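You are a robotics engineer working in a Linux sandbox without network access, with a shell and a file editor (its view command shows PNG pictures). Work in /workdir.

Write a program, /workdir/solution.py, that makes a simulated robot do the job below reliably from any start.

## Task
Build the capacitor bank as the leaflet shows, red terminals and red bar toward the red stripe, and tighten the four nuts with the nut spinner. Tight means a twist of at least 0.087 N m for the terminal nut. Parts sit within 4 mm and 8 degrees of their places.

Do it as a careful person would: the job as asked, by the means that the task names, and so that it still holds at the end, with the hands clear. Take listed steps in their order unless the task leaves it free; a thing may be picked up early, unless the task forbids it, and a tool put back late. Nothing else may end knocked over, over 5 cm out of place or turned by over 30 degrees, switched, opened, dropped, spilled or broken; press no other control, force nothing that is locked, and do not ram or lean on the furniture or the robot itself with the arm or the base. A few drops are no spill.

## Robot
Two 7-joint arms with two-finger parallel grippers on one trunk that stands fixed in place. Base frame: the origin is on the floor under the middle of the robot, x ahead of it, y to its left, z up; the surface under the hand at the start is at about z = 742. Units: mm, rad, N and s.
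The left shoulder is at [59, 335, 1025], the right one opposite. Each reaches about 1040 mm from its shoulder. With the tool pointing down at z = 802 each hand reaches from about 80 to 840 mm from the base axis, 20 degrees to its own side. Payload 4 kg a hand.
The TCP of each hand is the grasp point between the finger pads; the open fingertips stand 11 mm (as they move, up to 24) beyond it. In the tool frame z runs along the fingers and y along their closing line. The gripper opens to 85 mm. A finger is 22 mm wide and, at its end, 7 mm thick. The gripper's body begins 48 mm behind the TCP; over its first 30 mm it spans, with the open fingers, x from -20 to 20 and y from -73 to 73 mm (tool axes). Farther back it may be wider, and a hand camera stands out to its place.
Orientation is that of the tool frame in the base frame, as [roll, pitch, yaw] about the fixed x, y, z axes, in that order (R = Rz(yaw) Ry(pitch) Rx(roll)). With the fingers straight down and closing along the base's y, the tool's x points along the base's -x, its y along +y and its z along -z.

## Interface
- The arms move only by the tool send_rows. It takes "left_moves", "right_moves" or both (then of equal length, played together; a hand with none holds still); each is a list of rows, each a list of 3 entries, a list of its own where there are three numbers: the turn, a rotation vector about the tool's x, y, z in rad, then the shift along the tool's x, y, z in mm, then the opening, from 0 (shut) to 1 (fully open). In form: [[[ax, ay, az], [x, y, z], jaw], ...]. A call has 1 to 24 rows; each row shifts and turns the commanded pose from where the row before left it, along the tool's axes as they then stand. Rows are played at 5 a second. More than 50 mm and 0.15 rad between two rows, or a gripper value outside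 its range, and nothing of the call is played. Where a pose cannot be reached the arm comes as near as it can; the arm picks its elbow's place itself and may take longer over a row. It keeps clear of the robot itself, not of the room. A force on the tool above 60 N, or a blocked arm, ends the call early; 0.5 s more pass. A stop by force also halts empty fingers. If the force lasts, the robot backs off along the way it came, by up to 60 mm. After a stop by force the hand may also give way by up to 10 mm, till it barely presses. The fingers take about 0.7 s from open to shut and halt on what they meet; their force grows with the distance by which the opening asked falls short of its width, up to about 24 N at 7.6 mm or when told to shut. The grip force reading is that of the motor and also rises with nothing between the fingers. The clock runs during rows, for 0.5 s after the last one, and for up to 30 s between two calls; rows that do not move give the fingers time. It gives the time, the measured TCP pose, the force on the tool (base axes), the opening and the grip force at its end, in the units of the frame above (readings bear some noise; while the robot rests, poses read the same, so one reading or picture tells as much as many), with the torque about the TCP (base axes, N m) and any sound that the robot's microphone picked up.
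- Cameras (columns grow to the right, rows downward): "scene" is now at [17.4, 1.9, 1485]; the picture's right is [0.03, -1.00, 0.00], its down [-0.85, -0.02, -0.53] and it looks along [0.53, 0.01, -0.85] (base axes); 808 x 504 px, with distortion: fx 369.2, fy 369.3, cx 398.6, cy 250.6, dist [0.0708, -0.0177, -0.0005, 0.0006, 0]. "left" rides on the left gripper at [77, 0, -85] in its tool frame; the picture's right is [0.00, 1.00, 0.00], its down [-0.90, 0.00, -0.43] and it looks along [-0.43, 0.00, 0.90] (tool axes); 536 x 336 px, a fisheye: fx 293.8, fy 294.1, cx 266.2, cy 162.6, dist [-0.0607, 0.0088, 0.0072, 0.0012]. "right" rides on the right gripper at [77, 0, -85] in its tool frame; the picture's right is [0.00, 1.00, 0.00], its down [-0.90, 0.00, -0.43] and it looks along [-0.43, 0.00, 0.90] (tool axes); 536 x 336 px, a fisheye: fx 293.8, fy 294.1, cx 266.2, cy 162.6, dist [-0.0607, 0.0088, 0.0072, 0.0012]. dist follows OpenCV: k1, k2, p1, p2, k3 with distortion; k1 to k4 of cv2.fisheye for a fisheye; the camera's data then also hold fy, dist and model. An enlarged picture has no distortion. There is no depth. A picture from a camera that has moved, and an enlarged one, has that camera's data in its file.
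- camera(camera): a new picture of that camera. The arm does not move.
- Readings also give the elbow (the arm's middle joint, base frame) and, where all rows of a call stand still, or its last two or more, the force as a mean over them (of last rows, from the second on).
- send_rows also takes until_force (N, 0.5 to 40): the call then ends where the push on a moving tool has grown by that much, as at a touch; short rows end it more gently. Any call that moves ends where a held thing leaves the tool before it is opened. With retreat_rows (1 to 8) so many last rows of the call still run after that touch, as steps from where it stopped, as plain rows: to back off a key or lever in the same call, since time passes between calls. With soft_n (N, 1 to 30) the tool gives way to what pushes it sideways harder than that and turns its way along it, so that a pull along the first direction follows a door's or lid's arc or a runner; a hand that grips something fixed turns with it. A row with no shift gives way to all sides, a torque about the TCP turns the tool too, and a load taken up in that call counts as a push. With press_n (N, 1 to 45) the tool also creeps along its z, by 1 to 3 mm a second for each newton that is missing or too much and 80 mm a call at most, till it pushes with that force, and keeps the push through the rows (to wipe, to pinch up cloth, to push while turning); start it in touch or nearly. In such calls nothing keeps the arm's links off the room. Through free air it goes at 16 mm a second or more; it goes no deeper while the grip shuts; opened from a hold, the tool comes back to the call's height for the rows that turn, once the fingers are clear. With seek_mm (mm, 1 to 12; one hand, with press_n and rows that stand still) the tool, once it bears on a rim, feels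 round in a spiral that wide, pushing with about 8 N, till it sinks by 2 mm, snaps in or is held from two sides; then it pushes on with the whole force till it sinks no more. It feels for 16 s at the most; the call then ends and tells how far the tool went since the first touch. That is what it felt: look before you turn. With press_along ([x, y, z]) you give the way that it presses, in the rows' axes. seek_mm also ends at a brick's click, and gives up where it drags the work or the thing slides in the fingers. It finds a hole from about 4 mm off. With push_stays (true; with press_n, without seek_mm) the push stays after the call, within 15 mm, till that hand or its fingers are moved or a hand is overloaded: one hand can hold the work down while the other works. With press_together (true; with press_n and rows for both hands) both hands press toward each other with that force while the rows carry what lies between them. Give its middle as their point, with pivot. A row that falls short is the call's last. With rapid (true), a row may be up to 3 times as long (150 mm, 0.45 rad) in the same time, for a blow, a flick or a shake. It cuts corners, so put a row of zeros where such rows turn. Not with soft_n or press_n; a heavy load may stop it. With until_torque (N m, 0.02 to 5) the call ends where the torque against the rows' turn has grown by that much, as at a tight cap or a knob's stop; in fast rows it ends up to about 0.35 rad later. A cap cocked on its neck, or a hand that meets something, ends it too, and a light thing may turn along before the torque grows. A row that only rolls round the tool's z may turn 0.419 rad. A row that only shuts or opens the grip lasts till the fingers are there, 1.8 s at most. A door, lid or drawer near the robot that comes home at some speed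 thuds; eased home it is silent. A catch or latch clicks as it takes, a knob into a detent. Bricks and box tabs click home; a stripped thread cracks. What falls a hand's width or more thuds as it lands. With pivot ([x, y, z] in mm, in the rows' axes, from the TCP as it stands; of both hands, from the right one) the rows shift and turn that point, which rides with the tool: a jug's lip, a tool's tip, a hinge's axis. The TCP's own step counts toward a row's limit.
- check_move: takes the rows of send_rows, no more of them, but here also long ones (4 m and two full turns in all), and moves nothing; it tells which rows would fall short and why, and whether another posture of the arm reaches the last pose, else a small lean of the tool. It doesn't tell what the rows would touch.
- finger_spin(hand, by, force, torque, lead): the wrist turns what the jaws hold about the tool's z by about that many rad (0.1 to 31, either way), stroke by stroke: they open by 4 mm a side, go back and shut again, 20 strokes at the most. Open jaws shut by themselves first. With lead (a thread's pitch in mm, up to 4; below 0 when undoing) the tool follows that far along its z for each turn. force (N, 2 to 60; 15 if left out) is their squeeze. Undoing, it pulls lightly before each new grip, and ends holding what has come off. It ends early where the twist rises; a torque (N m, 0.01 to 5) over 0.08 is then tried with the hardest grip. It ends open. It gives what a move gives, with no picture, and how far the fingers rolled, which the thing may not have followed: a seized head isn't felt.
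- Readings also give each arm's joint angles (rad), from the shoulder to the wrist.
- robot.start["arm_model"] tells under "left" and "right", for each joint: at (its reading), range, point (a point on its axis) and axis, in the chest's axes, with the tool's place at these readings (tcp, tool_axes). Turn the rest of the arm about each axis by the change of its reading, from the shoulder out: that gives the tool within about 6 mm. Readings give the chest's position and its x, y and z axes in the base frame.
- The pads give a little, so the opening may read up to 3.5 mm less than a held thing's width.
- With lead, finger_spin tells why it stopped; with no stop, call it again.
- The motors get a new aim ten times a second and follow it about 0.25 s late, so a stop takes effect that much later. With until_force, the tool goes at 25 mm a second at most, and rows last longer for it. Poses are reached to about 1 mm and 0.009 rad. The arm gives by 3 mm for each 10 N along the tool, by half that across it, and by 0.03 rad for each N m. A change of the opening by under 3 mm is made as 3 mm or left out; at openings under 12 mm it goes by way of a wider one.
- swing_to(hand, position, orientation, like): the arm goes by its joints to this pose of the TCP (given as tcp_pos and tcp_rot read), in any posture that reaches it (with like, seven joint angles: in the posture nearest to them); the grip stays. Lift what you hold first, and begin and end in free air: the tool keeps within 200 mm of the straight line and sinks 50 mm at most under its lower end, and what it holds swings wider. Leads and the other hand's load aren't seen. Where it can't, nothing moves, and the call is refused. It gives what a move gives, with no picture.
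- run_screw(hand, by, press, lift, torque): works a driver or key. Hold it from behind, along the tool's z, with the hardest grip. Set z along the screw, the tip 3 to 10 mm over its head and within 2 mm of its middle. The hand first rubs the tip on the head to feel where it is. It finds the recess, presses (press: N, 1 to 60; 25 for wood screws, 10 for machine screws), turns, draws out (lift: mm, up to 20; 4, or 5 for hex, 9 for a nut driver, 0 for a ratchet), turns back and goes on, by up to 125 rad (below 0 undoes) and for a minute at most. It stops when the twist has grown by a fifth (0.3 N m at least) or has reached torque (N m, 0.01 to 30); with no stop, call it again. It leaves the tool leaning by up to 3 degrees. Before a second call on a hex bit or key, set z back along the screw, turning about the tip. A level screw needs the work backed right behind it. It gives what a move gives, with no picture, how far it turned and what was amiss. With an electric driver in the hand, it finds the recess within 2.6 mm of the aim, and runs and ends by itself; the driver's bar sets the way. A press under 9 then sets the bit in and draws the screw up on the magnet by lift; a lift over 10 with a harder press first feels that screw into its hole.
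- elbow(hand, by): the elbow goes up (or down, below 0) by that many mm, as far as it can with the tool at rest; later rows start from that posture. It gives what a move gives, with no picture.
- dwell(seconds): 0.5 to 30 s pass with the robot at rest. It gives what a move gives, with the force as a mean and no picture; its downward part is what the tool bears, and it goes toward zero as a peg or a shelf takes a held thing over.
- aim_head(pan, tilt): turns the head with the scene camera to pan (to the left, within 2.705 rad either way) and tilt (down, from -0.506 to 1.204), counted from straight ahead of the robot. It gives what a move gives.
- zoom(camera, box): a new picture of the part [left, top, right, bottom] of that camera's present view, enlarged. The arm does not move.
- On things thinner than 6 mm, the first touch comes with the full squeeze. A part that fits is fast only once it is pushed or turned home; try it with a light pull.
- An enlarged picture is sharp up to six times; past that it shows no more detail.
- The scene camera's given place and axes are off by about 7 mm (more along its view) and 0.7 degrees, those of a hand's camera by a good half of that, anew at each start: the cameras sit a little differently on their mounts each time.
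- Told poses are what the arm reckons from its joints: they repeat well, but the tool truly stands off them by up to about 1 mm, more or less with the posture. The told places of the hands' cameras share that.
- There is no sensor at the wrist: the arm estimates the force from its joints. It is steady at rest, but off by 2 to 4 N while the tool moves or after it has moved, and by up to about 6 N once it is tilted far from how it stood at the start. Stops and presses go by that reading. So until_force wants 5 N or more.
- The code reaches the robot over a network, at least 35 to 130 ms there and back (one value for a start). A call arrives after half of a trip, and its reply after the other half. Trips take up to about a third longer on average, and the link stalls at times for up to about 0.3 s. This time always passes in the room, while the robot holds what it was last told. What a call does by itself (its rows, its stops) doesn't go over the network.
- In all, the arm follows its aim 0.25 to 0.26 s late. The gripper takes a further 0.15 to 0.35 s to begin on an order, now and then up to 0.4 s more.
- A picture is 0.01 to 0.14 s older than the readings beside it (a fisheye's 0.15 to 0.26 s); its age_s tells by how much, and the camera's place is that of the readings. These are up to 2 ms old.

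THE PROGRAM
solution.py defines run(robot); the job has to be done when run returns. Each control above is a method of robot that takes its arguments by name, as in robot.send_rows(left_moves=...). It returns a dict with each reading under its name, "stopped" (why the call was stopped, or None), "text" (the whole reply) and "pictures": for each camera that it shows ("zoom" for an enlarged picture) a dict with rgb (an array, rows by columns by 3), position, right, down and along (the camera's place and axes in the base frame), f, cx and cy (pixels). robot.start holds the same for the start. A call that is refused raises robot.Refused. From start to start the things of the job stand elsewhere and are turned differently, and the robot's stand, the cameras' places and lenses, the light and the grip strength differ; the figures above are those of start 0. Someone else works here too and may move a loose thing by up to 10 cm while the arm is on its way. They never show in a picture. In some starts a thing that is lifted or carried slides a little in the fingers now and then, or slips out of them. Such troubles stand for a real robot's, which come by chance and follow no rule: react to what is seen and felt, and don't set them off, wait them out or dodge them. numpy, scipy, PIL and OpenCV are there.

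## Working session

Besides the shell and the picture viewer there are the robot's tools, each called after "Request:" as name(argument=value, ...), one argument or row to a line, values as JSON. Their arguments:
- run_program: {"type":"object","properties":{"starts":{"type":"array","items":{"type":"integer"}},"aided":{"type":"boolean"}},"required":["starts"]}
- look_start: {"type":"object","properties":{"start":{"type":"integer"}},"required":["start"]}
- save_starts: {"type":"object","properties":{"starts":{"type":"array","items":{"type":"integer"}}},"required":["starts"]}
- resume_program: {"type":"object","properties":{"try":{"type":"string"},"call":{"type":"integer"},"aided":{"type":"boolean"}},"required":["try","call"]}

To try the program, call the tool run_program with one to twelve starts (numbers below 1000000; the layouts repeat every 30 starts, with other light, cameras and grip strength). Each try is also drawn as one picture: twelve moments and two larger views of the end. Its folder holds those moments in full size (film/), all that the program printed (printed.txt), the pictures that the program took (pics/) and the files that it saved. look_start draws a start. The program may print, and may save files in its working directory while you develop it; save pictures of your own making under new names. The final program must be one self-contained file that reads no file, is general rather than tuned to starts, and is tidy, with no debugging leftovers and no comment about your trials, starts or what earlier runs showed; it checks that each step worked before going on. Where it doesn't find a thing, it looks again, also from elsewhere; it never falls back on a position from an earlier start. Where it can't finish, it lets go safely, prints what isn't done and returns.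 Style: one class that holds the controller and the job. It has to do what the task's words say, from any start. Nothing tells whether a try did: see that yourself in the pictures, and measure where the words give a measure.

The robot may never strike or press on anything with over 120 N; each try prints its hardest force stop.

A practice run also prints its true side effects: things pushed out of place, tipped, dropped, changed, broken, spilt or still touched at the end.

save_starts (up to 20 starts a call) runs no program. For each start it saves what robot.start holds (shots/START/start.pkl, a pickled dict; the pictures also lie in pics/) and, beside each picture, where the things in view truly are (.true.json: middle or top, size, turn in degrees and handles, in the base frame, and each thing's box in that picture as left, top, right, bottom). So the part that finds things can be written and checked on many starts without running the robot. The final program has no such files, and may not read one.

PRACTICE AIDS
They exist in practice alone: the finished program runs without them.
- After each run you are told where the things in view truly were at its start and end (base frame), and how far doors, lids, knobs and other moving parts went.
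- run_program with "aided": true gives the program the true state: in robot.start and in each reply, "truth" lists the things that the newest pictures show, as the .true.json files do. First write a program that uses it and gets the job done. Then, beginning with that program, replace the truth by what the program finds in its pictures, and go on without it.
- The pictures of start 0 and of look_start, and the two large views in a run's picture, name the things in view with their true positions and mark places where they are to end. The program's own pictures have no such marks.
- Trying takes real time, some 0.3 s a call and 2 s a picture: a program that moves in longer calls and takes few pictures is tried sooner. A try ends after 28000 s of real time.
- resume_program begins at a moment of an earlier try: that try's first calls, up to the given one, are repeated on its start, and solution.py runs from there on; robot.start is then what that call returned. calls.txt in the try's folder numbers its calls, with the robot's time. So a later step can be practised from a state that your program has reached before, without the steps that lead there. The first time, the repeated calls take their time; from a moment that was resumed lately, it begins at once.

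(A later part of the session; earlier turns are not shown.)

```bash
cd /workdir && ls && wc -l src/main.py && sed -n 1,400p src/main.py
```

```text
__pycache__
dev
mk.sh
mont.py
pics
pr.sh
runs
shots
solution.py
src
start0
1510 src/main.py
"""Builds the capacitor bank from its leaflet and tightens the four nuts with the nut spinner."""
from collections import Counter, namedtuple

import cv2
import numpy as np
from numpy.linalg import inv, norm
from scipy.spatial.transform import Rotation

# The robot and the table, in mm. ACROSS is how far a hand may go to the other side while the other arm is parked.
HANDS = ("left", "right")
SIDE = {"left": 1, "right": -1}
SHOULDER = {"left": np.array([59.0, 335.0, 1025.0]), "right": np.array([59.0, -335.0, 1025.0])}
ACROSS = {"left": 240.0, "right": 170.0}
UPPER_ARM, FOREARM, WRIST_TO_TCP = 420.8, 314.4, 309.0
LEAST_SPAN, MOST_SPAN, MOST_ROLL = 246.0, 725.0, 2.95
FULL_OPENING = 85.0
TABLE = 742.0
CRUISE, PARKED = TABLE + 210, TABLE + 438
MAT = np.array([0.52, 1.0, 1.06], np.float32)

# The parts, in mm. A part's frame lies in the middle of its underside; the plate's stripe is toward its -y.
# The spinner's frame lies on its axis in the yellow collar, with x toward the socket.
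RINGS = (-31.0, 31.0)
ROWS = (-11.0, 11.0)
PEGS = (-63.0, -21.0, 21.0, 63.0)
PLATE_TOP, CAN_TOP, COLLAR_TOP, STUD_TOP = 5.0, 80.0, 85.3, 96.0
HOLDER_TOP, PEG_TOP, NUT_HEIGHT, BAR_THICKNESS = 8.0, 16.0, 4.8, 2.7
SPINNER_TIP = (134.3, 0.0, 0.0)
LEAFLET_LEAN = 0.472
BARS = ("red bar", "blue bar")
CAPACITORS = ("capacitor 1", "capacitor 2")
STUDS = {"nut 1": (RINGS[0], ROWS[0]), "nut 2": (RINGS[1], ROWS[1]), "nut 3": (RINGS[1], ROWS[0]), "nut 4": (RINGS[0], ROWS[1])}
LOOSE = ("leaflet", "holder", "spinner", "barrier") + BARS + CAPACITORS

# For each kind of part: how high over its seat it first meets the bank, and how much wider the fingers open to leave it.
SEATING = {"capacitor": (25, 12), "barrier": (16, 7), "red bar": (10.7, 7), "blue bar": (10.7, 7)}

# A stroke's turn, the wrist's roll at its start, and the twist to tighten to (about twice the 0.087 N m asked).
STROKE, WOUND_ROLL = np.radians(310), 2.7
TIGHT = 0.17

# A grasp: the tool's frame in the thing's frame, the thing's width there, the opening to come with, and how much
# worse it is than the best grasp. A hold: what a hand has, its frame in the tool's frame, and its width.
# A way: the hand and grasp to take a thing with, and the tool's pose at the place where it is to go.
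Grasp = namedtuple("Grasp", "frame width opening drawback")
Hold = namedtuple("Hold", "name frame width")
Way = namedtuple("Way", "hand grasp goal")


# Geometry

def frame(position=(0, 0, 0), turn=(0, 0, 0)):
    """The 4 x 4 frame with that origin and rotation vector, or a stack of them."""
    result = np.zeros(np.shape(position)[:-1] + (4, 4))
    result[..., :3, :3] = Rotation.from_rotvec(turn).as_matrix()
    result[..., :3, 3] = position
    result[..., 3, 3] = 1
    return result


def flat(x, y, z, yaw=0.0):
    return frame((x, y, z), (0, 0, yaw))


def downward(x, y, z, yaw):
    """A tool frame with the fingers straight down and its x axis toward yaw."""
    return flat(x, y, z, yaw) @ frame(turn=(np.pi, 0, 0))


def lifted(pose, by):
    return frame((0, 0, by)) @ pose


def backed(tool, by):
    return tool @ frame((0, 0, -by))


def turn_of(pose):
    return Rotation.from_matrix(pose[:3, :3]).as_rotvec()


def yaw_of(pose):
    return np.arctan2(pose[1, 0], pose[0, 0])


def apart(first, second):
    """The distance between two frames, seen from above."""
    return norm((first - second)[:2, 3])


def between(start, goal, step, turn):
    """Poses along the straight way from start to goal, at most step mm and turn rad from each other."""
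    shift, spin = goal[:3, 3] - start[:3, 3], turn_of(inv(start) @ goal)
    count = int(max(1, np.ceil(norm(shift) / step), np.ceil(norm(spin) / turn)))
    return [frame(shift * part) @ start @ frame(turn=spin * part) for part in np.arange(1, count + 1) / count]


def wrap(angle):
    return (angle + np.pi) % (2 * np.pi) - np.pi


def place(pose, points):
    return np.asarray(points, float) @ pose[:3, :3].T + pose[:3, 3]


def grid(xs, ys, zs):
    return np.array([(x, y, z) for x in xs for y in ys for z in zs], float)


def shares(count):
    """The middles of about count equal shares of the span from 0 to 1."""
    return (np.arange(round(count)) + 0.5) / max(1, round(count))


def contour(x, y, half_x, half_y, corner, z, spacing=2.0):
    """Points round a level rectangle with rounded corners (or a circle), and their outward normals."""
    points, normals = [], []
    for quarter in range(4):
        axes = flat(0, 0, 0, quarter * np.pi / 2)[:3, :3]
        out, across = (half_x, half_y) if quarter % 2 == 0 else (half_y, half_x)
        for part in shares(2 * (across - corner) / spacing):
            points.append(axes @ (out, (2 * part - 1) * (across - corner), 0))
            normals.append(axes[:, 0])
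        for angle in shares(corner * np.pi / 2 / spacing) * np.pi / 2:
            normals.append(axes @ (np.cos(angle), np.sin(angle), 0))
            points.append(axes @ (out - corner, across - corner, 0) + corner * normals[-1])
    return np.array(points) + (x, y, z), np.array(normals)


def circle(x, y, radius, z, spacing=2.0):
    return contour(x, y, radius, radius, radius, z, spacing)


def solid_points(solids):
    """Points spread through solids, each given as (x, y, half length, half width, bottom, top, corner radius)."""
    points = []
    for x, y, half_x, half_y, bottom, top, corner in solids:
        box = grid(np.linspace(-half_x, half_x, 5), np.linspace(-half_y, half_y, 2 + int(half_y / 6)), np.linspace(bottom, top, 4))
        core = np.clip(box, (corner - half_x, corner - half_y, bottom), (half_x - corner, half_y - corner, top))
        rim = (box - core) * corner / np.maximum(norm(box - core, axis=1, keepdims=True), corner + 1e-9)
        points.append(core + rim + (x, y, 0))
    return np.vstack(points)


def clearance(points, pose, solids):
    """How far each point is from the solids of a thing in that pose; below zero inside them."""
    local = place(inv(pose), points)
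    nearest = np.full(local.shape[:-1], np.inf)
    for x, y, half_x, half_y, bottom, top, corner in solids:
        beyond = abs(local[..., :2] - (x, y)) - (half_x - corner, half_y - corner)
        aside = norm(np.maximum(beyond, 0), axis=-1) + np.minimum(beyond.max(axis=-1), 0) - corner
        over = np.maximum(bottom - local[..., 2], local[..., 2] - top)
        distance = np.hypot(np.maximum(aside, 0), np.maximum(over, 0)) + np.minimum(np.maximum(aside, over), 0)
        nearest = np.minimum(nearest, distance)
    return nearest


# The robot's shape

MOUNT = frame((77, 0, -85), (0, -0.4447, 0)) @ flat(0, 0, 0, np.pi / 2)


def other_hand(hand):
    return HANDS[hand == "left"]


def bearing(hand, position):
    """Distance and direction of a position from the hand's shoulder, seen from above."""
    x, y = position[:2] - SHOULDER[hand][:2]
    return np.hypot(x, y), np.arctan2(y, x)


def reach(height):
    """How far from its shoulder a downward hand gets at that height."""
    return np.sqrt(MOST_SPAN ** 2 - (height + WRIST_TO_TCP - SHOULDER["left"][2]) ** 2)


def roll_of(hand, tool):
    """The wrist's roll in that downward pose; at zero the camera is on the far side."""
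    return wrap(yaw_of(tool) - bearing(hand, tool[:3, 3])[1])


def above(hand, position, height, roll):
    """The reachable downward pose at that height that is nearest to position."""
    own_side = np.array([position[0], SIDE[hand] * max(SIDE[hand] * position[1], -ACROSS[hand])])
    distance, direction = bearing(hand, own_side)
    x, y = SHOULDER[hand][:2] + np.clip(distance, 250, reach(height)) * np.array([np.cos(direction), np.sin(direction)])
    return downward(x, y, height, direction + roll)


def rolled(hand, point, roll, tip):
    """The downward pose with that roll of the wrist in which tip, given in the tool's frame, is at point."""
    return downward(*point, bearing(hand, point)[1] + roll) @ frame(-tip)


def posture(hand, tool):
    """With the elbow straight up: the span from shoulder to wrist, and the arm's direction, lean and bend."""
    wrist = place(tool, (0, 0, -WRIST_TO_TCP))
    distance, direction = bearing(hand, wrist)
    span = norm(wrist - SHOULDER[hand])
    bend = np.arccos(np.clip((span ** 2 - UPPER_ARM ** 2 - FOREARM ** 2) / (2 * UPPER_ARM * FOREARM), -1, 1))
    lean = np.arctan2(distance, wrist[2] - SHOULDER[hand][2]) - np.arctan2(FOREARM * np.sin(bend), UPPER_ARM + FOREARM * np.cos(bend))
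    return span, direction, lean, bend


def ease_of(hand, tool):
    """How well the arm gets to that pose and back from it: below zero it does not, and one is as good as it gets."""
    span, direction, lean, bend = posture(hand, tool)
    forearm = (flat(0, 0, 0, direction) @ frame(turn=(0, lean + bend, 0)))[:3, 2]
    tilt = np.arccos(np.clip(-tool[2, 2], -1, 1))
    return min(1, (MOST_SPAN - posture(hand, backed(tool, 30))[0]) / 40, (span - LEAST_SPAN) / 20,
               (2.0 - np.arccos(np.clip(forearm @ tool[:3, 2], -1, 1))) / 0.15,
               (MOST_ROLL - 0.5 * tilt - abs(roll_of(hand, tool))) / 0.4, (ACROSS[hand] + SIDE[hand] * tool[1, 3]) / 25)


def fingertip(opening):
    """How far the fingertips stand beyond the TCP."""
    return np.sqrt(57 ** 2 - (opening / 2 - 6.3) ** 2) - 33


def gripper_solids(opening):
    """The gripper in its tool frame: body, wrist, camera and, from the fifth on, the fingers."""
    inner, tip = opening / 2, fingertip(opening)
    solids = [(0, 0, 20, min(73, 63 + inner / 3), -78, -48, 0), (0, 0, 45, 45, -200, -78, 45), (55, 0, 15, 45, -150, -120, 0),
              (84, 0, 18, 22, -120, -78, 0), (0, 0, 20, min(73, inner + 50), -50, tip - 52, 0)]
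    for side in (-1, 1):
        solids += [(0, side * (inner + 3.5), 11, 3.5, tip - 37.5, tip, 0),
                   (0, side * (inner + 9.5), 8, 3, tip - 37.5, tip - 6, 0),
                   (0, side * (inner + 15), 14, 15, tip - 52, tip - 37.5, 0)]
    return solids


# The things: their shapes, and how they are taken. A fallen part has a level frame on the table under it.

BAR_SOLIDS = [(0, 0, 41, 7, 0, BAR_THICKNESS, 2), (0, -5.2, 8.5, 1.2, 0, 26.5, 0)]
FALLEN_BAR_SOLIDS = [(1, 0, 4, 41, 0, 14, 0), (14, 0, 12.5, 8.5, 0, 10, 0)]

SOLIDS = {
    "plate": [(0, 0, 75, 42, 0, PLATE_TOP, 0)] + [(x, 0, 29.5, 29.5, 0, 27, 29.5) for x in RINGS],
    "capacitor": [(0, 0, 24.5, 24.5, 0, CAN_TOP, 24.5)] + [(0, y, 5.9, 5.9, CAN_TOP, COLLAR_TOP, 5.9) for y in ROWS]
                 + [(0, y, 3, 3, COLLAR_TOP, STUD_TOP, 3) for y in ROWS],
    "barrier": [(0, 0, 46, 23, 0, 2.5, 3), (0, 0, 45, 1.25, 0, 10, 0), (0, 0, 15, 1.25, 0, 22, 0)],
    "red bar": BAR_SOLIDS,
    "blue bar": BAR_SOLIDS,
    "holder": [(0, 0, 80, 18, 0, HOLDER_TOP, 0)] + [(x, 0, 4, 4, HOLDER_TOP, PEG_TOP, 4) for x in PEGS],
    "nut": [(0, 0, 5.4, 5.4, 0, NUT_HEIGHT, 5.4)],
    "stud": [(0, 0, 3, 3, -10, 0, 3)],
    "spinner": [(-42.5, 0, 52.5, 15, -15, 15, 10), (125, 0, 8, 4, -4, 4, 0), (60, 0, 50, 1.3, -1.3, 1.3, 0)],
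    "leaflet": [(0, 50, 210, 50, 0, 297, 0)],
    "fallen capacitor": [(0, 0, 40, 25, 0, 50, 0), (48, 0, 8, 14, 11, 39, 0)],
    "fallen barrier": [(0, 0, 46, 18, 0, 32, 0)],
    "fallen red bar": FALLEN_BAR_SOLIDS,
    "fallen blue bar": FALLEN_BAR_SOLIDS,
    "fallen nut": [(0, 0, 5.8, 5.8, 0, 10, 5.8)],
}


def grasp_at(tips, yaw, width, opening, drawback=0.0, tilt=(0, 0), aside=0.0):
    """The grasp with that point between the fingertips, aside from their middle; yaw and tilt are in degrees."""
    tool = downward(*tips, np.radians(yaw)) @ frame(turn=np.radians([*tilt, 0])) @ frame((-aside, 0, -fingertip(width)))
    return Grasp(tool, width, opening, drawback)


def grasps_at(tips, yaws, width, opening, drawback=0.0):
    """Grasps from straight above and, for places at the ends of the reach, with a small lean."""
    return [grasp_at(tips, yaw, width, opening, drawback + abs(lean) / 35, (0, lean)) for lean in (0, 10, -10) for yaw in yaws]


BAR_GRASPS = grasps_at((0, -5.2, 13), (0, 180), 2.5, 16) + grasps_at((0, -5.2, 14), (90, -90), 17, 30, 0.35)
FALLEN_BAR_GRASPS = [grasp_at((17, 0, 2.6), 0, 17, 32, tilt=(0, -10))]

# A nut is held a little aside, so that on one side the fingers' corners clear the nut next to it in the bank,
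# or far aside, to get it away from a peg.
NUT_ASIDE = 1.7
GRASPS = {
    "capacitor": grasps_at((0, 0, 54), (0, 180), 50, 70) + grasps_at((0, 0, 54), (25, -25, 155, -155), 50, 70, 0.1)
                 + grasps_at((0, 0, 54), (55, -55, 90, -90, 125, -125), 50, 70, 0.3),
    "barrier": grasps_at((0, 0, 5.5), (0, 180), 2.5, 20) + grasps_at((0, 0, 12.5), (90, -90), 30, 44, 0.35),
    "red bar": BAR_GRASPS,
    "blue bar": BAR_GRASPS,
    "nut": [grasp_at((0, 0, 1.1), yaw, 10, 18, aside=aside) for aside in (-NUT_ASIDE, NUT_ASIDE, -7, 7) for yaw in range(30, 360, 60)],
    "spinner": [grasp_at((0, 0, -10), 0, 27, 50)],
    "fallen capacitor": [grasp_at((-2.7, 0, 16.2), 0, 50, 68, tilt=(0, -28))],
    "fallen barrier": [grasp_at((0, 10.5, 24), yaw, 2.5, 18, tilt=(tilt, 0)) for yaw, tilt in ((0, -50), (180, 50))],
    "fallen red bar": FALLEN_BAR_GRASPS,
    "fallen blue bar": FALLEN_BAR_GRASPS,
    "fallen nut": [grasp_at((0, 0, 2), yaw, 10, 20) for yaw in range(0, 360, 30)],
}
DRIVING_GRASPS = [Grasp(frame((-60, 0, 0), (0, np.pi / 2, 0)) @ flat(0, 0, 0, turn), 29.5, 56, 0) for turn in (np.pi / 2, -np.pi / 2)]

# How things lie on the table, if not level, and how a fallen part is turned and held to leave it standing.
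LYING = {"spinner": frame((0, 0, 13.3), (0, 0.038, 0)), "leaflet": frame(turn=(-LEAFLET_LEAN, 0, 0))}
RIGHTED = {
    "fallen capacitor": frame((0, 0, 40), np.radians([0, -90, 0])) @ frame((0, 0, -25)),
    "fallen barrier": frame((0, 0, 27), np.radians([100, 0, 0])) @ frame((0, -10.5, -24)),
    "fallen red bar": frame((0, 0, 22), np.radians([0, -72, 0])) @ frame((-17, 0, -2.6)),
    "fallen blue bar": frame((0, 0, 22), np.radians([0, -72, 0])) @ frame((-17, 0, -2.6)),
    "fallen nut": frame((0, 0, 18), np.radians([35, 35, 0])) @ frame((0, 0, -2)),
}


def kind_of(name):
    return name.rstrip(" 1234")


def lying(kind):
    return LYING.get(kind, np.eye(4))


def top_of(kind):
    return max(solid[5] for solid in SOLIDS[kind])


def radius_of(kind):
    return norm(solid_points(SOLIDS[kind])[:, :2], axis=1).max()


def ways_to(kind, poses, hands=HANDS):
    """All ways of bringing a thing of that kind into one of these poses."""
    return [Way(hand, grasp, pose @ grasp.frame) for hand in hands for grasp in GRASPS[kind] for pose in poses]


def middle_of(kind, pose):
    """The point to look at when a thing is measured."""
    return place(pose, {"capacitor": (0, 0, CAN_TOP), "spinner": (20, 0, 0)}.get(kind, (0, 0, 0)))


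# The things' colours, by which they are found

def ramp(value, low, high):
    return np.clip((value - low) / (high - low), 0, 1)


def colour_maps(rgb):
    """How well each pixel fits each colour; rgb is scaled so that the mat reads as MAT."""
    red, green, blue = cv2.split(cv2.GaussianBlur(rgb, (0, 0), 0.9))
    total = red + green + blue + 0.25
    warm, yellow, light = (red - (green + blue) / 2) / total, (green - blue) / total, total / 2.83
    neutral = ramp(abs(warm - 0.02), 0.13, 0.08) * ramp(abs(yellow - 0.02), 0.10, 0.06)
    maps = {
        "blue": ramp(yellow, -0.07, -0.13),
        "red": ramp(warm - 1.5 * yellow, 0.15, 0.28),
        "reddish": ramp(warm - 1.5 * yellow, 0.02, 0.08) * ramp(warm, 0.03, 0.09),
        "tan": ramp(warm, 0.05, 0.11) * ramp(yellow, 0.03, 0.07) * ramp(yellow, 0.27, 0.21),
        "yellow": ramp(yellow, 0.14, 0.20),
        "grey": neutral * ramp(yellow, 0.06, 0.03),
        "light": neutral * ramp(light, 0.9, 1.25),
        "dark": neutral * ramp(light, 1.15, 0.85),
    }
    maps["mat"] = ramp(warm, -0.06, -0.12) * (1 - maps["blue"])
    maps["ground"] = np.maximum(maps["mat"], ramp(warm, 0.04, 0.09) * ramp(yellow, 0.02, 0.05))
    maps.update({"not " + colour: 1 - maps[colour] for colour in ("mat", "light")})
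    maps["any"] = np.full_like(light, 0.5)
    return maps


def on_leaflet(xs, heights):
    return grid(xs, [0], heights) @ np.array([[1, 0, 0], [0, 0, 0], [0, np.tan(LEAFLET_LEAN), 1]])


def on_fallen_barrier(xs, ys):
    return place(frame((0, 0, 16.7), (np.radians(40), 0, 0)), grid(xs, ys, [0]))


def bar_patches(colour):
    return [(colour, grid([-17, -12, -6, 0, 6, 12, 17], [-2, 3], [3]), 1.5),
            ("tan", grid([-38, -24, 24, 38], [-3, 3], [3]), 1),
            ("not mat", grid([-6, 0, 6], [-5.2], [15, 24]), 0.7),
            ("mat", contour(0, 0, 45, 11, 2, 1, 9)[0], 0.7)]


def fallen_bar_patches(colour):
    return [(colour, grid([7, 10, 13], [-6, 0, 6], [5]), 1.5),
            ("tan", grid([18, 21, 24], [-6, 6], [2]), 1.5),
            ("not mat", grid([1.3], [-39, -30, -20, 20, 30, 39], [12]), 1.5),
            ("mat", np.vstack([grid([16, 23], [-11.5, 11.5], [1]), grid([29.5], [-5, 5], [1])]), 1),
            ("mat", np.vstack([grid([-7, 10], [-35, -20, 20, 35], [7]), grid([1.3], [-45, 45], [7])]), 1)]


# What each kind of thing looks like: (colour, points in the level frame under it, weight).
PATCHES = {
    "plate": [("grey", np.vstack([grid([-69, 69], [-25, -8, 8, 25], [5]), grid([-55, -25, 0, 25, 55], [36], [5])]), 1),
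              ("reddish", grid(np.arange(-45, 46, 10), [-36.5], [5]), 1),
              ("mat", contour(0, 0, 80, 47, 2, 2, 18)[0], 1)],
    "capacitor": [("reddish", circle(0, 0, 22.3, 80, 9)[0], 1),
                  ("dark", np.vstack([grid([-14, 14], [-3, 3, 9], [80]), grid([-9, 9], [2], [80])]), 1),
                  ("red", circle(0, -11, 7.8, 80, 4)[0], 0.7),
                  ("not mat", grid([0], [0], [35, 45, 55]), 0.5),
                  ("mat", circle(0, 0, 33, 45, 12)[0], 0.7)],
    "barrier": [("light", np.vstack([grid([-42, -19, 0, 19, 42], [-19, -9, 9, 19], [3]), grid([-31, 31], [-20, 20], [3])]), 1.5),
                ("not light", grid([-33, -29, 29, 33], [-11, 11], [2]), 1),
                ("mat", contour(0, 0, 50, 27, 2, 1, 12)[0], 1)],
    "red bar": bar_patches("red"),
    "blue bar": bar_patches("blue"),
    "holder": [("tan", grid([-76, -52, -42, -32, -10, 0, 10, 32, 42, 52, 76], [-13, 13], [8]), 2),
               ("mat", contour(0, 0, 85, 24, 2, 4, 16)[0], 1)],
    "nut": [("grey", circle(0, 0, 4.2, 5, 2)[0], 1), ("ground", circle(0, 0, 9.5, 3, 3)[0], 2)],
    "spinner": [("yellow", grid([-90, -84], [-8, 8], [17]), 1),
                ("dark", grid([-65, -52, -39, -26], [-9, 0, 9], [17]), 1),
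                ("yellow", grid([-5, 3], [-7, 0, 7], [17]), 1),
```

```bash
cd /workdir && sed -n 400,800p src/main.py
```

```text
                ("yellow", grid([-5, 3], [-7, 0, 7], [17]), 1),
                ("not mat", grid(np.arange(25, 130, 10), [0], [12]), 1),
                ("mat", grid(np.arange(25, 100, 12), [-8, 8], [12]), 1)],
    "leaflet": [("light", np.vstack([on_leaflet(np.arange(-195, 196, 30), [8]), on_leaflet([-204, 204], [30, 60, 90])]), 2),
                ("not light", on_leaflet([-45, -15, 15, 90, 135, 180], [55]), 1),
                ("mat", grid(np.arange(-195, 196, 30), [-8], [0]), 1),
                ("not light", on_leaflet([-218, 218], [10, 25, 40]), 0.4)],
    "fallen capacitor": [("reddish", np.vstack([grid([-36, -12, 12, 36], [-22, 22], [32]), grid([-36, -12, 12, 36], [-10, 10], [47])]), 2),
                         ("not mat", grid([46, 50], [-12, -8, -4, 0, 4, 8, 12], [25]), 0.4),
                         ("mat", grid([-47], [-12, 0, 12], [25]), 0.7),
                         ("mat", np.vstack([grid([-30, 0, 30], [-29, 29], [25]), grid([47], [-21, 21], [25])]), 1)],
    "fallen barrier": [("light", on_fallen_barrier([-43, -20, 0, 20, 43], [-20, 0, 20]), 2),
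                       ("not light", on_fallen_barrier([-34, -28, 28, 34], [-11, 11]), 1),
                       ("not light", np.vstack([on_fallen_barrier([-49, 49], [-20, 0, 20]), on_fallen_barrier([-35, 0, 35], [-27, 27])]), 2)],
    "fallen red bar": fallen_bar_patches("red"),
    "fallen blue bar": fallen_bar_patches("blue"),
    "fallen nut": [("grey", grid([-1.2, 1.2], [-1.2, 1.2], [10]), 1), ("ground", circle(0, 0, 8.5, 5, 3)[0], 2)],
}


def project(view, points):
    seen = place(inv(view["camera"]), points)
    return seen[..., :2] / np.maximum(seen[..., 2:], 1.0) * view["f"] + view["centre"]


def sample(image, pixels, border=cv2.BORDER_REPLICATE):
    return cv2.remap(image, pixels.astype(np.float32), None, cv2.INTER_LINEAR, borderMode=border, borderValue=0.2)


def search(view, kind, low, high, height, count=1, cell=2.0):
    """The places between the corners low and high where a thing of that kind, lying at that height, fits the picture best.

    Returns pairs of a score from 0 to 1 and a frame, the best first.
    """
    patches = PATCHES[kind]
    pad = int(max(norm(points[:, :2], axis=1).max() for _, points, _ in patches) / cell) + 2
    xs, ys = (start + cell * np.arange(-pad, (end - start) // cell + pad) for start, end in zip(low, high))
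    rows, columns = len(xs) - 2 * pad, len(ys) - 2 * pad
    plane = np.stack(np.meshgrid(xs, ys, [height], indexing="ij"), axis=-1)[:, :, 0]
    layers = {(colour, z): sample(view["maps"][colour], project(view, plane + (0, 0, z)), cv2.BORDER_CONSTANT)
              for colour, points, _ in patches for z in set(points[:, 2])}
    yaws = np.arange(-120, -59, 2) if kind == "leaflet" else [0] if "nut" in kind else np.arange(-180, 180, 4)
    best, best_yaw = np.zeros((rows, columns)), np.zeros((rows, columns))
    for yaw in np.radians(yaws):
        total = 0
        for colour, points, weight in patches:
            cells = np.rint(place(flat(0, 0, 0, yaw), points)[:, :2] / cell).astype(int) + pad
            found = sum(layers[colour, z][i:i + rows, j:j + columns] for (i, j), z in zip(cells, points[:, 2]))
            total = total + weight * np.log(0.02 + found / len(points))
        score = np.exp(total / sum(weight for _, _, weight in patches))
        best_yaw[score > best] = yaw
        best = np.maximum(best, score)
    places = []
    for _ in range(count):
        i, j = np.unravel_index(best.argmax(), best.shape)
        places.append((best[i, j], flat(xs[i + pad], ys[j + pad], height, best_yaw[i, j]) @ lying(kind)))
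        best[np.hypot(*np.ogrid[-i:rows - i, -j:columns - j]) * cell < min(35, 1.3 * radius_of(kind))] = 0
    return places


# The things' edges, by which they are measured

def level_edge(outline, inside, outside="any", keep=slice(None)):
    """An edge to look for: its points, their tangents and outward normals, and the colours on its two sides."""
    points, normals = outline[0][keep], outline[1][keep]
    return points, np.cross((0, 0, 1), normals), normals, inside, outside


def facing(outline, eye):
    return np.sum((eye - outline[0]) * outline[1], axis=1) > 0


def far_edge(outline, eye, inside, outside="any"):
    return level_edge(outline, inside, outside, ~facing(outline, eye))


def slab_edge(outline, thickness, eye, inside, outside="any", keep=slice(None)):
    """The border of a flat piece: the foot of the sides that face the eye, and the top of the others."""
    points = outline[0] + np.outer(~facing(outline, eye), (0, 0, thickness))
    return level_edge((points, outline[1]), inside, outside, keep)


def hole(outline):
    return outline[0], -outline[1]


def flanks(centres, axis, radius, eye, inside, outside="any"):
    """The two side lines of a round rod as the eye sees them."""
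    toward = np.cross(axis, np.cross(eye - centres, axis))
    distance = norm(toward, axis=1, keepdims=True)
    toward, cosine = toward / distance, np.minimum(np.reshape(radius, (-1, 1)) / distance, 1)
    normals = [cosine * toward + side * np.sqrt(1 - cosine ** 2) * np.cross(axis, toward) for side in (-1, 1)]
    points = np.vstack([centres + np.reshape(radius, (-1, 1)) * normal for normal in normals])
    return points, np.tile(axis, (len(points), 1)).astype(float), np.vstack(normals), inside, outside


def hexagon(z):
    turns = [flat(0, 0, z, side * np.pi / 3) for side in range(6)]
    points = np.vstack([place(turn, grid([5], np.linspace(-2, 2, 5), [0])) for turn in turns])
    return points, np.repeat([turn[:3, 0] for turn in turns], 5, axis=0)


def spinner_edges(eye):
    """The spinner's edges. From afar, its bright steel mirrors the mat at the rims and looks thinner."""
    from_behind = eye[0] < -100
    shaft, socket = (3.3, 7.25) if norm(eye[1:]) < 125 else (2.9, 6.5)
    rods = [(np.arange(-8, 4, 2.0), [12.3, 12.5, 12.8, 13.0, 13.2, 13.1], "yellow"),
            (np.arange(40 if from_behind else 16, 105, 4.0), shaft, "any"), (np.arange(114, 134, 1.5), socket, "any")]
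    bands = [(-14.5, 12, -1, 0.7, "yellow", "dark"), (SPINNER_TIP[0] - 0.3, socket - 0.15, 1, 0.2, "any", "any")]
    if from_behind:
        bands += [(105.7, shaft, 1, 0.3, "any", "any"), (112.3, socket, 1, -0.8, "any", "any")]
    else:
        rods += [(np.arange(-80, -40, 2.0), np.linspace(16.4, 16.0, 20), "dark")]
        bands += [(-79, 16.3, 1, 0.7, "yellow", "dark")]
    found = [flanks(grid(stations, [0], [0]), (1, 0, 0), radius, eye, colour) for stations, radius, colour in rods]
    for x, radius, way, least_facing, inside, outside in bands:
        points, normals = (place(frame(turn=(0, np.pi / 2, 0)), part) for part in circle(0, 0, radius, 0, radius / 8))
        keep = normals[:, 1:] @ eye[1:] / norm(eye[1:]) > least_facing
        outward = np.tile((way, 0.0, 0.0), (keep.sum(), 1))
        found.append((points[keep] + (x, 0, 0), np.cross((1, 0, 0), normals[keep]), outward, inside, outside))
    return found


def edges(kind, eye):
    """The edges by which a thing is measured, as seen from eye; all in the thing's own frame."""
    if kind == "plate":
        found = [slab_edge(contour(0, 0, 74.3, 41.3, 1, 0.3, 4), 4.6, eye, "not mat", "mat"),
                 level_edge(contour(0, -36.5, 50, 3.4, 0, PLATE_TOP, 4), "reddish", "grey")]
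        for x in RINGS:
            found += [far_edge(circle(x, 0, 30, 28.2, 4), eye, "dark"), far_edge(hole(circle(x, 0, 25.6, 27.3, 4)), eye, "dark")]
        return found
    if kind == "capacitor":
        found = [far_edge(circle(0, 0, 24.8, 78, 3), eye, "reddish"),
                 level_edge(hole(circle(0, 0, 19.6, 79.8, 3)), "reddish", "dark"),
                 level_edge(circle(0, ROWS[0], 9.1, 80.3, 1.5), "red")]
        return found + [far_edge(circle(0, y, 5.9, COLLAR_TOP - 0.5, 1.5), eye, "grey") for y in ROWS]
    if kind == "barrier":
        return [slab_edge(contour(0, 0, 46, 23, 3, 0, 3), 2.5, eye, "light")] + [
            slab_edge(hole(contour(x, y, 7.5, 6.3, 6.3, 0)), 2.5, eye, "light") for x in RINGS for y in ROWS]
    if kind in BARS:
        outline = contour(0, 0, 41, 7, 2, 0, 1.5)
        return [slab_edge(outline, BAR_THICKNESS, eye, "tan", keep=abs(outline[0][:, 0]) > 22),
                level_edge(contour(0, -5.2, 8.5, 1.25, 0, 26.6, 1.2), "tan")] + [
            slab_edge(hole(contour(x, 0, 4.5, 3.5, 3.5, 0, 1.5)), BAR_THICKNESS, eye, "tan") for x in RINGS]
    if kind == "holder":
        return [slab_edge(contour(0, 0, 80, 18, 1, 0, 4), 7.5, eye, "tan")]
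    if kind == "nut":
        return [level_edge(hexagon(NUT_HEIGHT), "grey")]
    if kind == "stud":
        return [level_edge(circle(0, 0, radius, z, 0.5), "any") for radius, z in ((2, 0), (3, -1))]
    return spinner_edges(eye)


def edges_in_view(view, kind, pose, blockers):
    """Yields those points of each edge that nothing hides, with what it takes to probe across them.

    That is: the points, the step across the edge that moves them by one pixel, their pixels, the edge's normals
    in the picture, the mm per pixel, and the colours inside and outside.
    """
    eye = view["camera"][:3, 3]
    steps = np.r_[1.5:30:1.5, 30:220:3]
    for points, tangents, normals, inside, outside in edges(kind, place(inv(pose), eye)):
        spots = place(pose, points)
        distance = norm(eye - spots, axis=1, keepdims=True)
        rays = spots[:, None] + steps[:, None] * ((eye - spots) / distance)[:, None]
        pixels = project(view, spots)
        clear = ((pixels > 4) & (pixels < np.array(view["rgb"].shape[1::-1]) - 5)).all(axis=1)
        for other, solids in [(pose, SOLIDS[kind][1:])] + list(blockers) + view["gripper"]:
            clear &= (clearance(rays, other, solids) > np.minimum(0.12 * steps - 0.3, 1.2)).all(axis=1)
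        if clear.any():
            along, out = (20 * (project(view, place(pose, points + 0.05 * way)) - pixels) for way in (tangents, normals))
            across = along[:, ::-1] * (1, -1) / norm(along, axis=1, keepdims=True)
            gain = np.sum(across * out, axis=1, keepdims=True)
            columns = points, normals / np.maximum(abs(gain), 0.2), pixels, across * np.sign(gain), distance / view["f"]
            yield *(column[clear] for column in columns), inside, outside


def edge_merit(view, near, far, inside, outside):
    """The colour's step between two sets of pixels, and how well those between two others fit an edge's colours."""
    step = sample(view["smooth"], near[1]) - sample(view["smooth"], near[0])
    strength = norm(step - 0.5 * step.mean(axis=2, keepdims=True), axis=2)
    within, beyond, other = (sample(view["maps"][colour], pixels) for colour, pixels in zip((inside, inside, outside), (*far, far[1])))
    return strength, np.minimum(strength / 0.15, 1 + 0.3 * strength) * (0.15 + within) * (1.15 - beyond) * (0.5 + other)


def find_edges(view, kind, pose, span, blockers):
    """Looks up to span mm to both sides of the thing's edges.

    Returns, for each edge point in plain view: the point, the pixel where the edge was found,
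    the edge's normal in mm per pixel, and how clear the edge was (0 to 1).
    """
    results = [(np.zeros((0, 3)), np.zeros((0, 2)), np.zeros((0, 2)), np.zeros(0))]
    for points, _, pixels, across, scale, inside, outside in edges_in_view(view, kind, pose, blockers):
        limit = int(np.ceil(2 * max(span / scale.mean(), 2)))
        offsets = np.arange(-limit, limit + 1) / 2
        probes = [pixels[:, None] + (offsets + shift)[:, None] * across[:, None] for shift in (-1, 1, -3, 3)]
        strength, merit = edge_merit(view, probes[:2], probes[2:], inside, outside)
        merit *= (strength >= np.roll(strength, 1, axis=1)) & (strength >= np.roll(strength, -1, axis=1))
        best = (merit * np.exp(-0.7 * (2 * offsets / limit) ** 2))[:, 1:-1].argmax(axis=1) + 1
        each = np.arange(len(best))
        before, at, after = (strength[each, best + shift] for shift in (-1, 0, 1))
        offset = offsets[best] + 0.25 * np.clip((before - after) / np.minimum(before - 2 * at + after, -1e-6), -2, 2)
        results.append((points, pixels + offset[:, None] * across, across * scale, ramp(merit[each, best], 0.04, 0.3)))
    return tuple(np.concatenate(column) for column in zip(*results))


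def scan(views, kind, guess, spread, axes, blockers):
    """Tries many poses within twice spread of guess; returns, in units of spread, the one that lies best on the edges."""
    seen = [(view, edge) for view in views for edge in edges_in_view(view, kind, guess, blockers)]
    random = np.random.default_rng(0)
    trials = random.uniform(-2, 2, (3000, 6)) * (spread > 0)
    for scatter in (0.25, 0.1, 0.04):
        poses = axes @ frame(*np.hsplit(trials * spread, 2)) @ inv(axes) @ guess
        total = np.zeros(len(trials))
        for view, (points, pixel_step, _, _, scale, inside, outside) in seen:
            probes = [project(view, (points + way * pixel_step) @ poses[:, :3, :3].transpose(0, 2, 1) + poses[:, None, :3, 3])
                      for way in np.array([-1, 1]) * max(1.5, (0.3 + 1.5 * scatter) / scale.mean())]
            total += edge_merit(view, probes, probes, inside, outside)[1].sum(axis=1)
        best = trials[np.argsort(-total * (1 - 0.01 * np.sum(trials ** 2, axis=1)))[:25]]
        trials = np.repeat(best, 40, axis=0) + scatter * random.normal(size=(1000, 6)) * (spread > 0)
    return best[0]


def fit(views, kind, guess, spread, axes, blockers=(), start=(0,) * 6, spans=(2.5, 1.5, 1, 0.7), camera_spread=(0,) * 6):
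    """Fits a thing's edges to the pictures, beginning at start (in units of spread).

    spread tells how far off guess may be, along and about axes, and camera_spread the same for the camera's mount.
    Returns the pose, the share of its edges that agree, and the mount's change.
    """
    spread = np.r_[spread, camera_spread]
    free = np.flatnonzero(spread)

    def moved(values):
        change = np.zeros(12)
        change[free] = values * spread[free]
        mount = frame(change[6:9], change[9:])
        pose = axes @ frame(change[:3], change[3:6]) @ inv(axes) @ guess
        return pose, [dict(view, camera=view["camera"] @ mount) for view in views], mount

    def misses(values):
        pose, shifted, _ = moved(values)
        return np.concatenate([np.sum((project(view, place(pose, points)) - pixels) * normals, axis=1)
                               for view, (points, pixels, normals, _) in zip(shifted, found)])

    values = np.r_[start, np.zeros(6)][free]
    for span in spans:
        pose, shifted, _ = moved(values)
        found = [find_edges(view, kind, pose, span, blockers) for view in shifted]
        clarity = np.concatenate([columns[3] for columns in found])
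        if len(clarity) < 12:
            return guess, 0.0, np.eye(4)
        for tolerance in np.array([0.6, 0.4, 0.25, 0.25]) * span:
            miss = misses(values)
            slopes = np.column_stack([(misses(values + 1e-4 * unit) - miss) / 1e-4 for unit in np.eye(len(free))])
            weights = clarity / (1 + (miss / tolerance) ** 2) ** 2 * 2000 * len(views) / len(miss)
            values -= np.linalg.solve(slopes.T * weights @ slopes + np.eye(len(free)), slopes.T * weights @ miss + values)
    pose, _, mount = moved(values)
    pixel_size = np.concatenate([norm(columns[2], axis=1) for columns in found])
    return pose, np.mean((clarity > 0.3) & (abs(misses(values)) < np.maximum(0.45, 1.7 * pixel_size))), mount


def locate(views, kind, guess, spread, wide_spread, axes, blockers=()):
    """A thing's pose and the share of its edges that agree: within spread of guess or, if that fits poorly, wide_spread."""
    pose, agreement, _ = fit(views, kind, guess, spread, axes, blockers)
    if agreement < 0.85:
        start = scan(views, kind, guess, np.array(wide_spread), axes, blockers)
        other, other_agreement, _ = fit(views, kind, guess, wide_spread, axes, blockers, start, (1.5, 1, 0.7))
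        if other_agreement > agreement + 0.04:
            return other, other_agreement
    return pose, agreement


class Builder:
    """Controls both arms and does the job. A step that goes wrong raises RuntimeError and is begun afresh."""

    def __init__(self, robot):
        self.robot, self.readings, self.lens = robot, robot.start, robot.start["pictures"]
        self.opening = dict.fromkeys(HANDS, FULL_OPENING)
        self.level = dict.fromkeys(HANDS, TABLE)
        self.correction, self.gain = {}, {}
        self.things, self.held = {}, {}
        self.fallen, self.mounted, self.tight = set(), [], []
        self.misses = Counter()
        self.overview = self.spinner_home = None

    # Arms

    def call(self, control, **arguments):
        """Uses one of the robot's controls, and notices when a held thing has slipped out."""
        self.readings = getattr(self.robot, control)(**arguments)
        stopped = self.readings["stopped"]
        for hand, hold in list(self.held.items()):
            if self.width(hand) < 0.6 * hold.width or f"({hand} hand): the held thing left" in (stopped or ""):
                self.release(hand, 10)
                raise RuntimeError(f"the {hold.name} has slipped out of the {hand} hand")
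        return stopped

    def tool(self, hand):
        turn = Rotation.from_euler("xyz", self.readings[hand + "_tcp_rot"]).as_rotvec()
        return frame(self.readings[hand + "_tcp_pos"], turn)

    def width(self, hand):
        return self.readings[hand + "_width"]

    def play(self, hand, poses, **options):
        """Sends the hand through these poses and tells why it was stopped, if it was."""
        rows = []
        for before, after in zip([self.tool(hand)] + poses, poses):
            step = inv(before) @ after
            only_rolls = norm(step[:3, 3]) < 1.2 and norm(turn_of(step)[:2]) < 0.004
            parts = [before] + between(before, after, 45, 0.4 if only_rolls else 0.14)
            for step in (inv(first) @ second for first, second in zip(parts, parts[1:])):
                rows.append([turn_of(step).tolist(), step[:3, 3].tolist(), self.opening[hand] / FULL_OPENING])
        for first in range(0, len(rows), 24):
            stopped = self.call("send_rows", **{hand + "_moves": rows[first:first + 24]}, **options)
            if stopped:
                return stopped
        return None

    def follow(self, hand, poses):
        """Plays poses through free air; the hand has to arrive."""
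        stopped = self.play(hand, poses)
        miss = inv(poses[-1]) @ self.tool(hand)
        if stopped or norm(miss[:3, 3]) > 10 or norm(turn_of(miss)) > 0.05:
            raise RuntimeError(f"the {hand} hand did not arrive ({stopped or 'out of reach'})")

    def move(self, hand, goal, step=40.0):
        self.follow(hand, between(self.tool(hand), goal, step, 0.13))

    def settle(self, hand, goal):
        """Moves to goal and corrects what the arm misses sideways."""
        for _ in range(4):
            self.move(hand, goal, 25)
            if apart(self.tool(hand), goal) < 0.5:
                return

    def approach(self, hand, goal, force=8.0, step=4.0):
        """Goes gently to goal, or until it touches something, and tells how many mm short it ended."""
        self.play(hand, between(self.tool(hand), goal, step, 0.13), until_force=force)
        return (inv(self.tool(hand)) @ goal)[2, 3]

    def grip(self, hand, opening):
        """Drives the fingers to that opening and returns the one that they reach."""
        self.opening[hand] = float(min(opening, FULL_OPENING))
        self.play(hand, [self.tool(hand)] * 3)
        return self.width(hand)

    def swing(self, hand, goal):
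        """Goes by the joints to a downward pose, with the elbow straight up."""
        _, direction, lean, bend = posture(hand, goal)
        joints = [-SIDE[hand] * direction, lean, 0, bend, 0, np.pi - lean - bend, -SIDE[hand] * roll_of(hand, goal)]
        orientation = Rotation.from_matrix(goal[:3, :3]).as_euler("xyz")
        stopped = self.call("swing_to", hand=hand, position=goal[:3, 3].tolist(), orientation=orientation.tolist(),
                            like=[float(angle) for angle in joints])
        if stopped:
            raise RuntimeError(f"the {hand} arm was stopped ({stopped})")

    def cruise(self, hand):
        """The height at which the hand, and what hangs from it, passes over everything on the table."""
        if hand not in self.held:
            return CRUISE
        hold = self.held[hand]
        return max(CRUISE, TABLE + 135 + place(hold.frame, solid_points(SOLIDS[self.kind(hold.name)]))[:, 2].max())

    def travel(self, hand, goal):
        """Takes the hand, pointing down, over everything on the table to the place above goal."""
        start, end = self.tool(hand)[:3, 3], goal[:3, 3]
        roll = np.clip(roll_of(hand, self.tool(hand)), -MOST_ROLL, MOST_ROLL)
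        corners = [start] + [np.r_[point[:2], max(point[2], self.cruise(hand))] for point in (start, end)]
        poses = []
        for first, last in zip(corners, corners[1:]):
            count = int(np.ceil(norm(last - first) / 32))
            poses += [above(hand, point, point[2], roll) for point in np.linspace(first, last, count + 1)[1:]]
        if poses:
            self.follow(hand, poses)
        self.swing(hand, above(hand, end, corners[-1][2], np.clip(roll_of(hand, goal), -2.9, 2.9)))

    def park(self, hand):
        """Takes the hand up and aside, out of the way of the head's camera and of the other arm."""
        direction = 0.0 if hand == "left" else -0.4
        x, y = SHOULDER[hand][:2] + 345 * np.array([np.cos(direction), np.sin(direction)])
        if norm(self.tool(hand)[:3, 3] - (x, y, PARKED)) > 20:
            self.travel(hand, downward(x, y, PARKED, direction + SIDE[hand] * np.pi / 2))

    def use(self, hand):
        self.park(other_hand(hand))

    def hover(self, hand, position, back=0.0):
        """Takes the hand over position; that many mm back from it, its camera looks down more steeply."""
        self.use(hand)
        roll = 0.0 if back else np.clip(roll_of(hand, self.tool(hand)), -2.5, 2.5)
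        self.travel(hand, above(hand, position, CRUISE, roll) @ frame((-back, 0, 0)))

    # Pictures

    def zoom(self, camera, box):
        """An enlarged picture with its camera's frame. A hand's camera is placed from the TCP, which reads truer."""
        picture = self.robot.zoom(camera=camera, box=[float(edge) for edge in box])["pictures"]["zoom"]
        axes = np.column_stack([picture["right"], picture["down"], picture["along"]])
        pose = frame(picture["position"], Rotation.from_matrix(axes).as_rotvec())
        if camera in HANDS:
```

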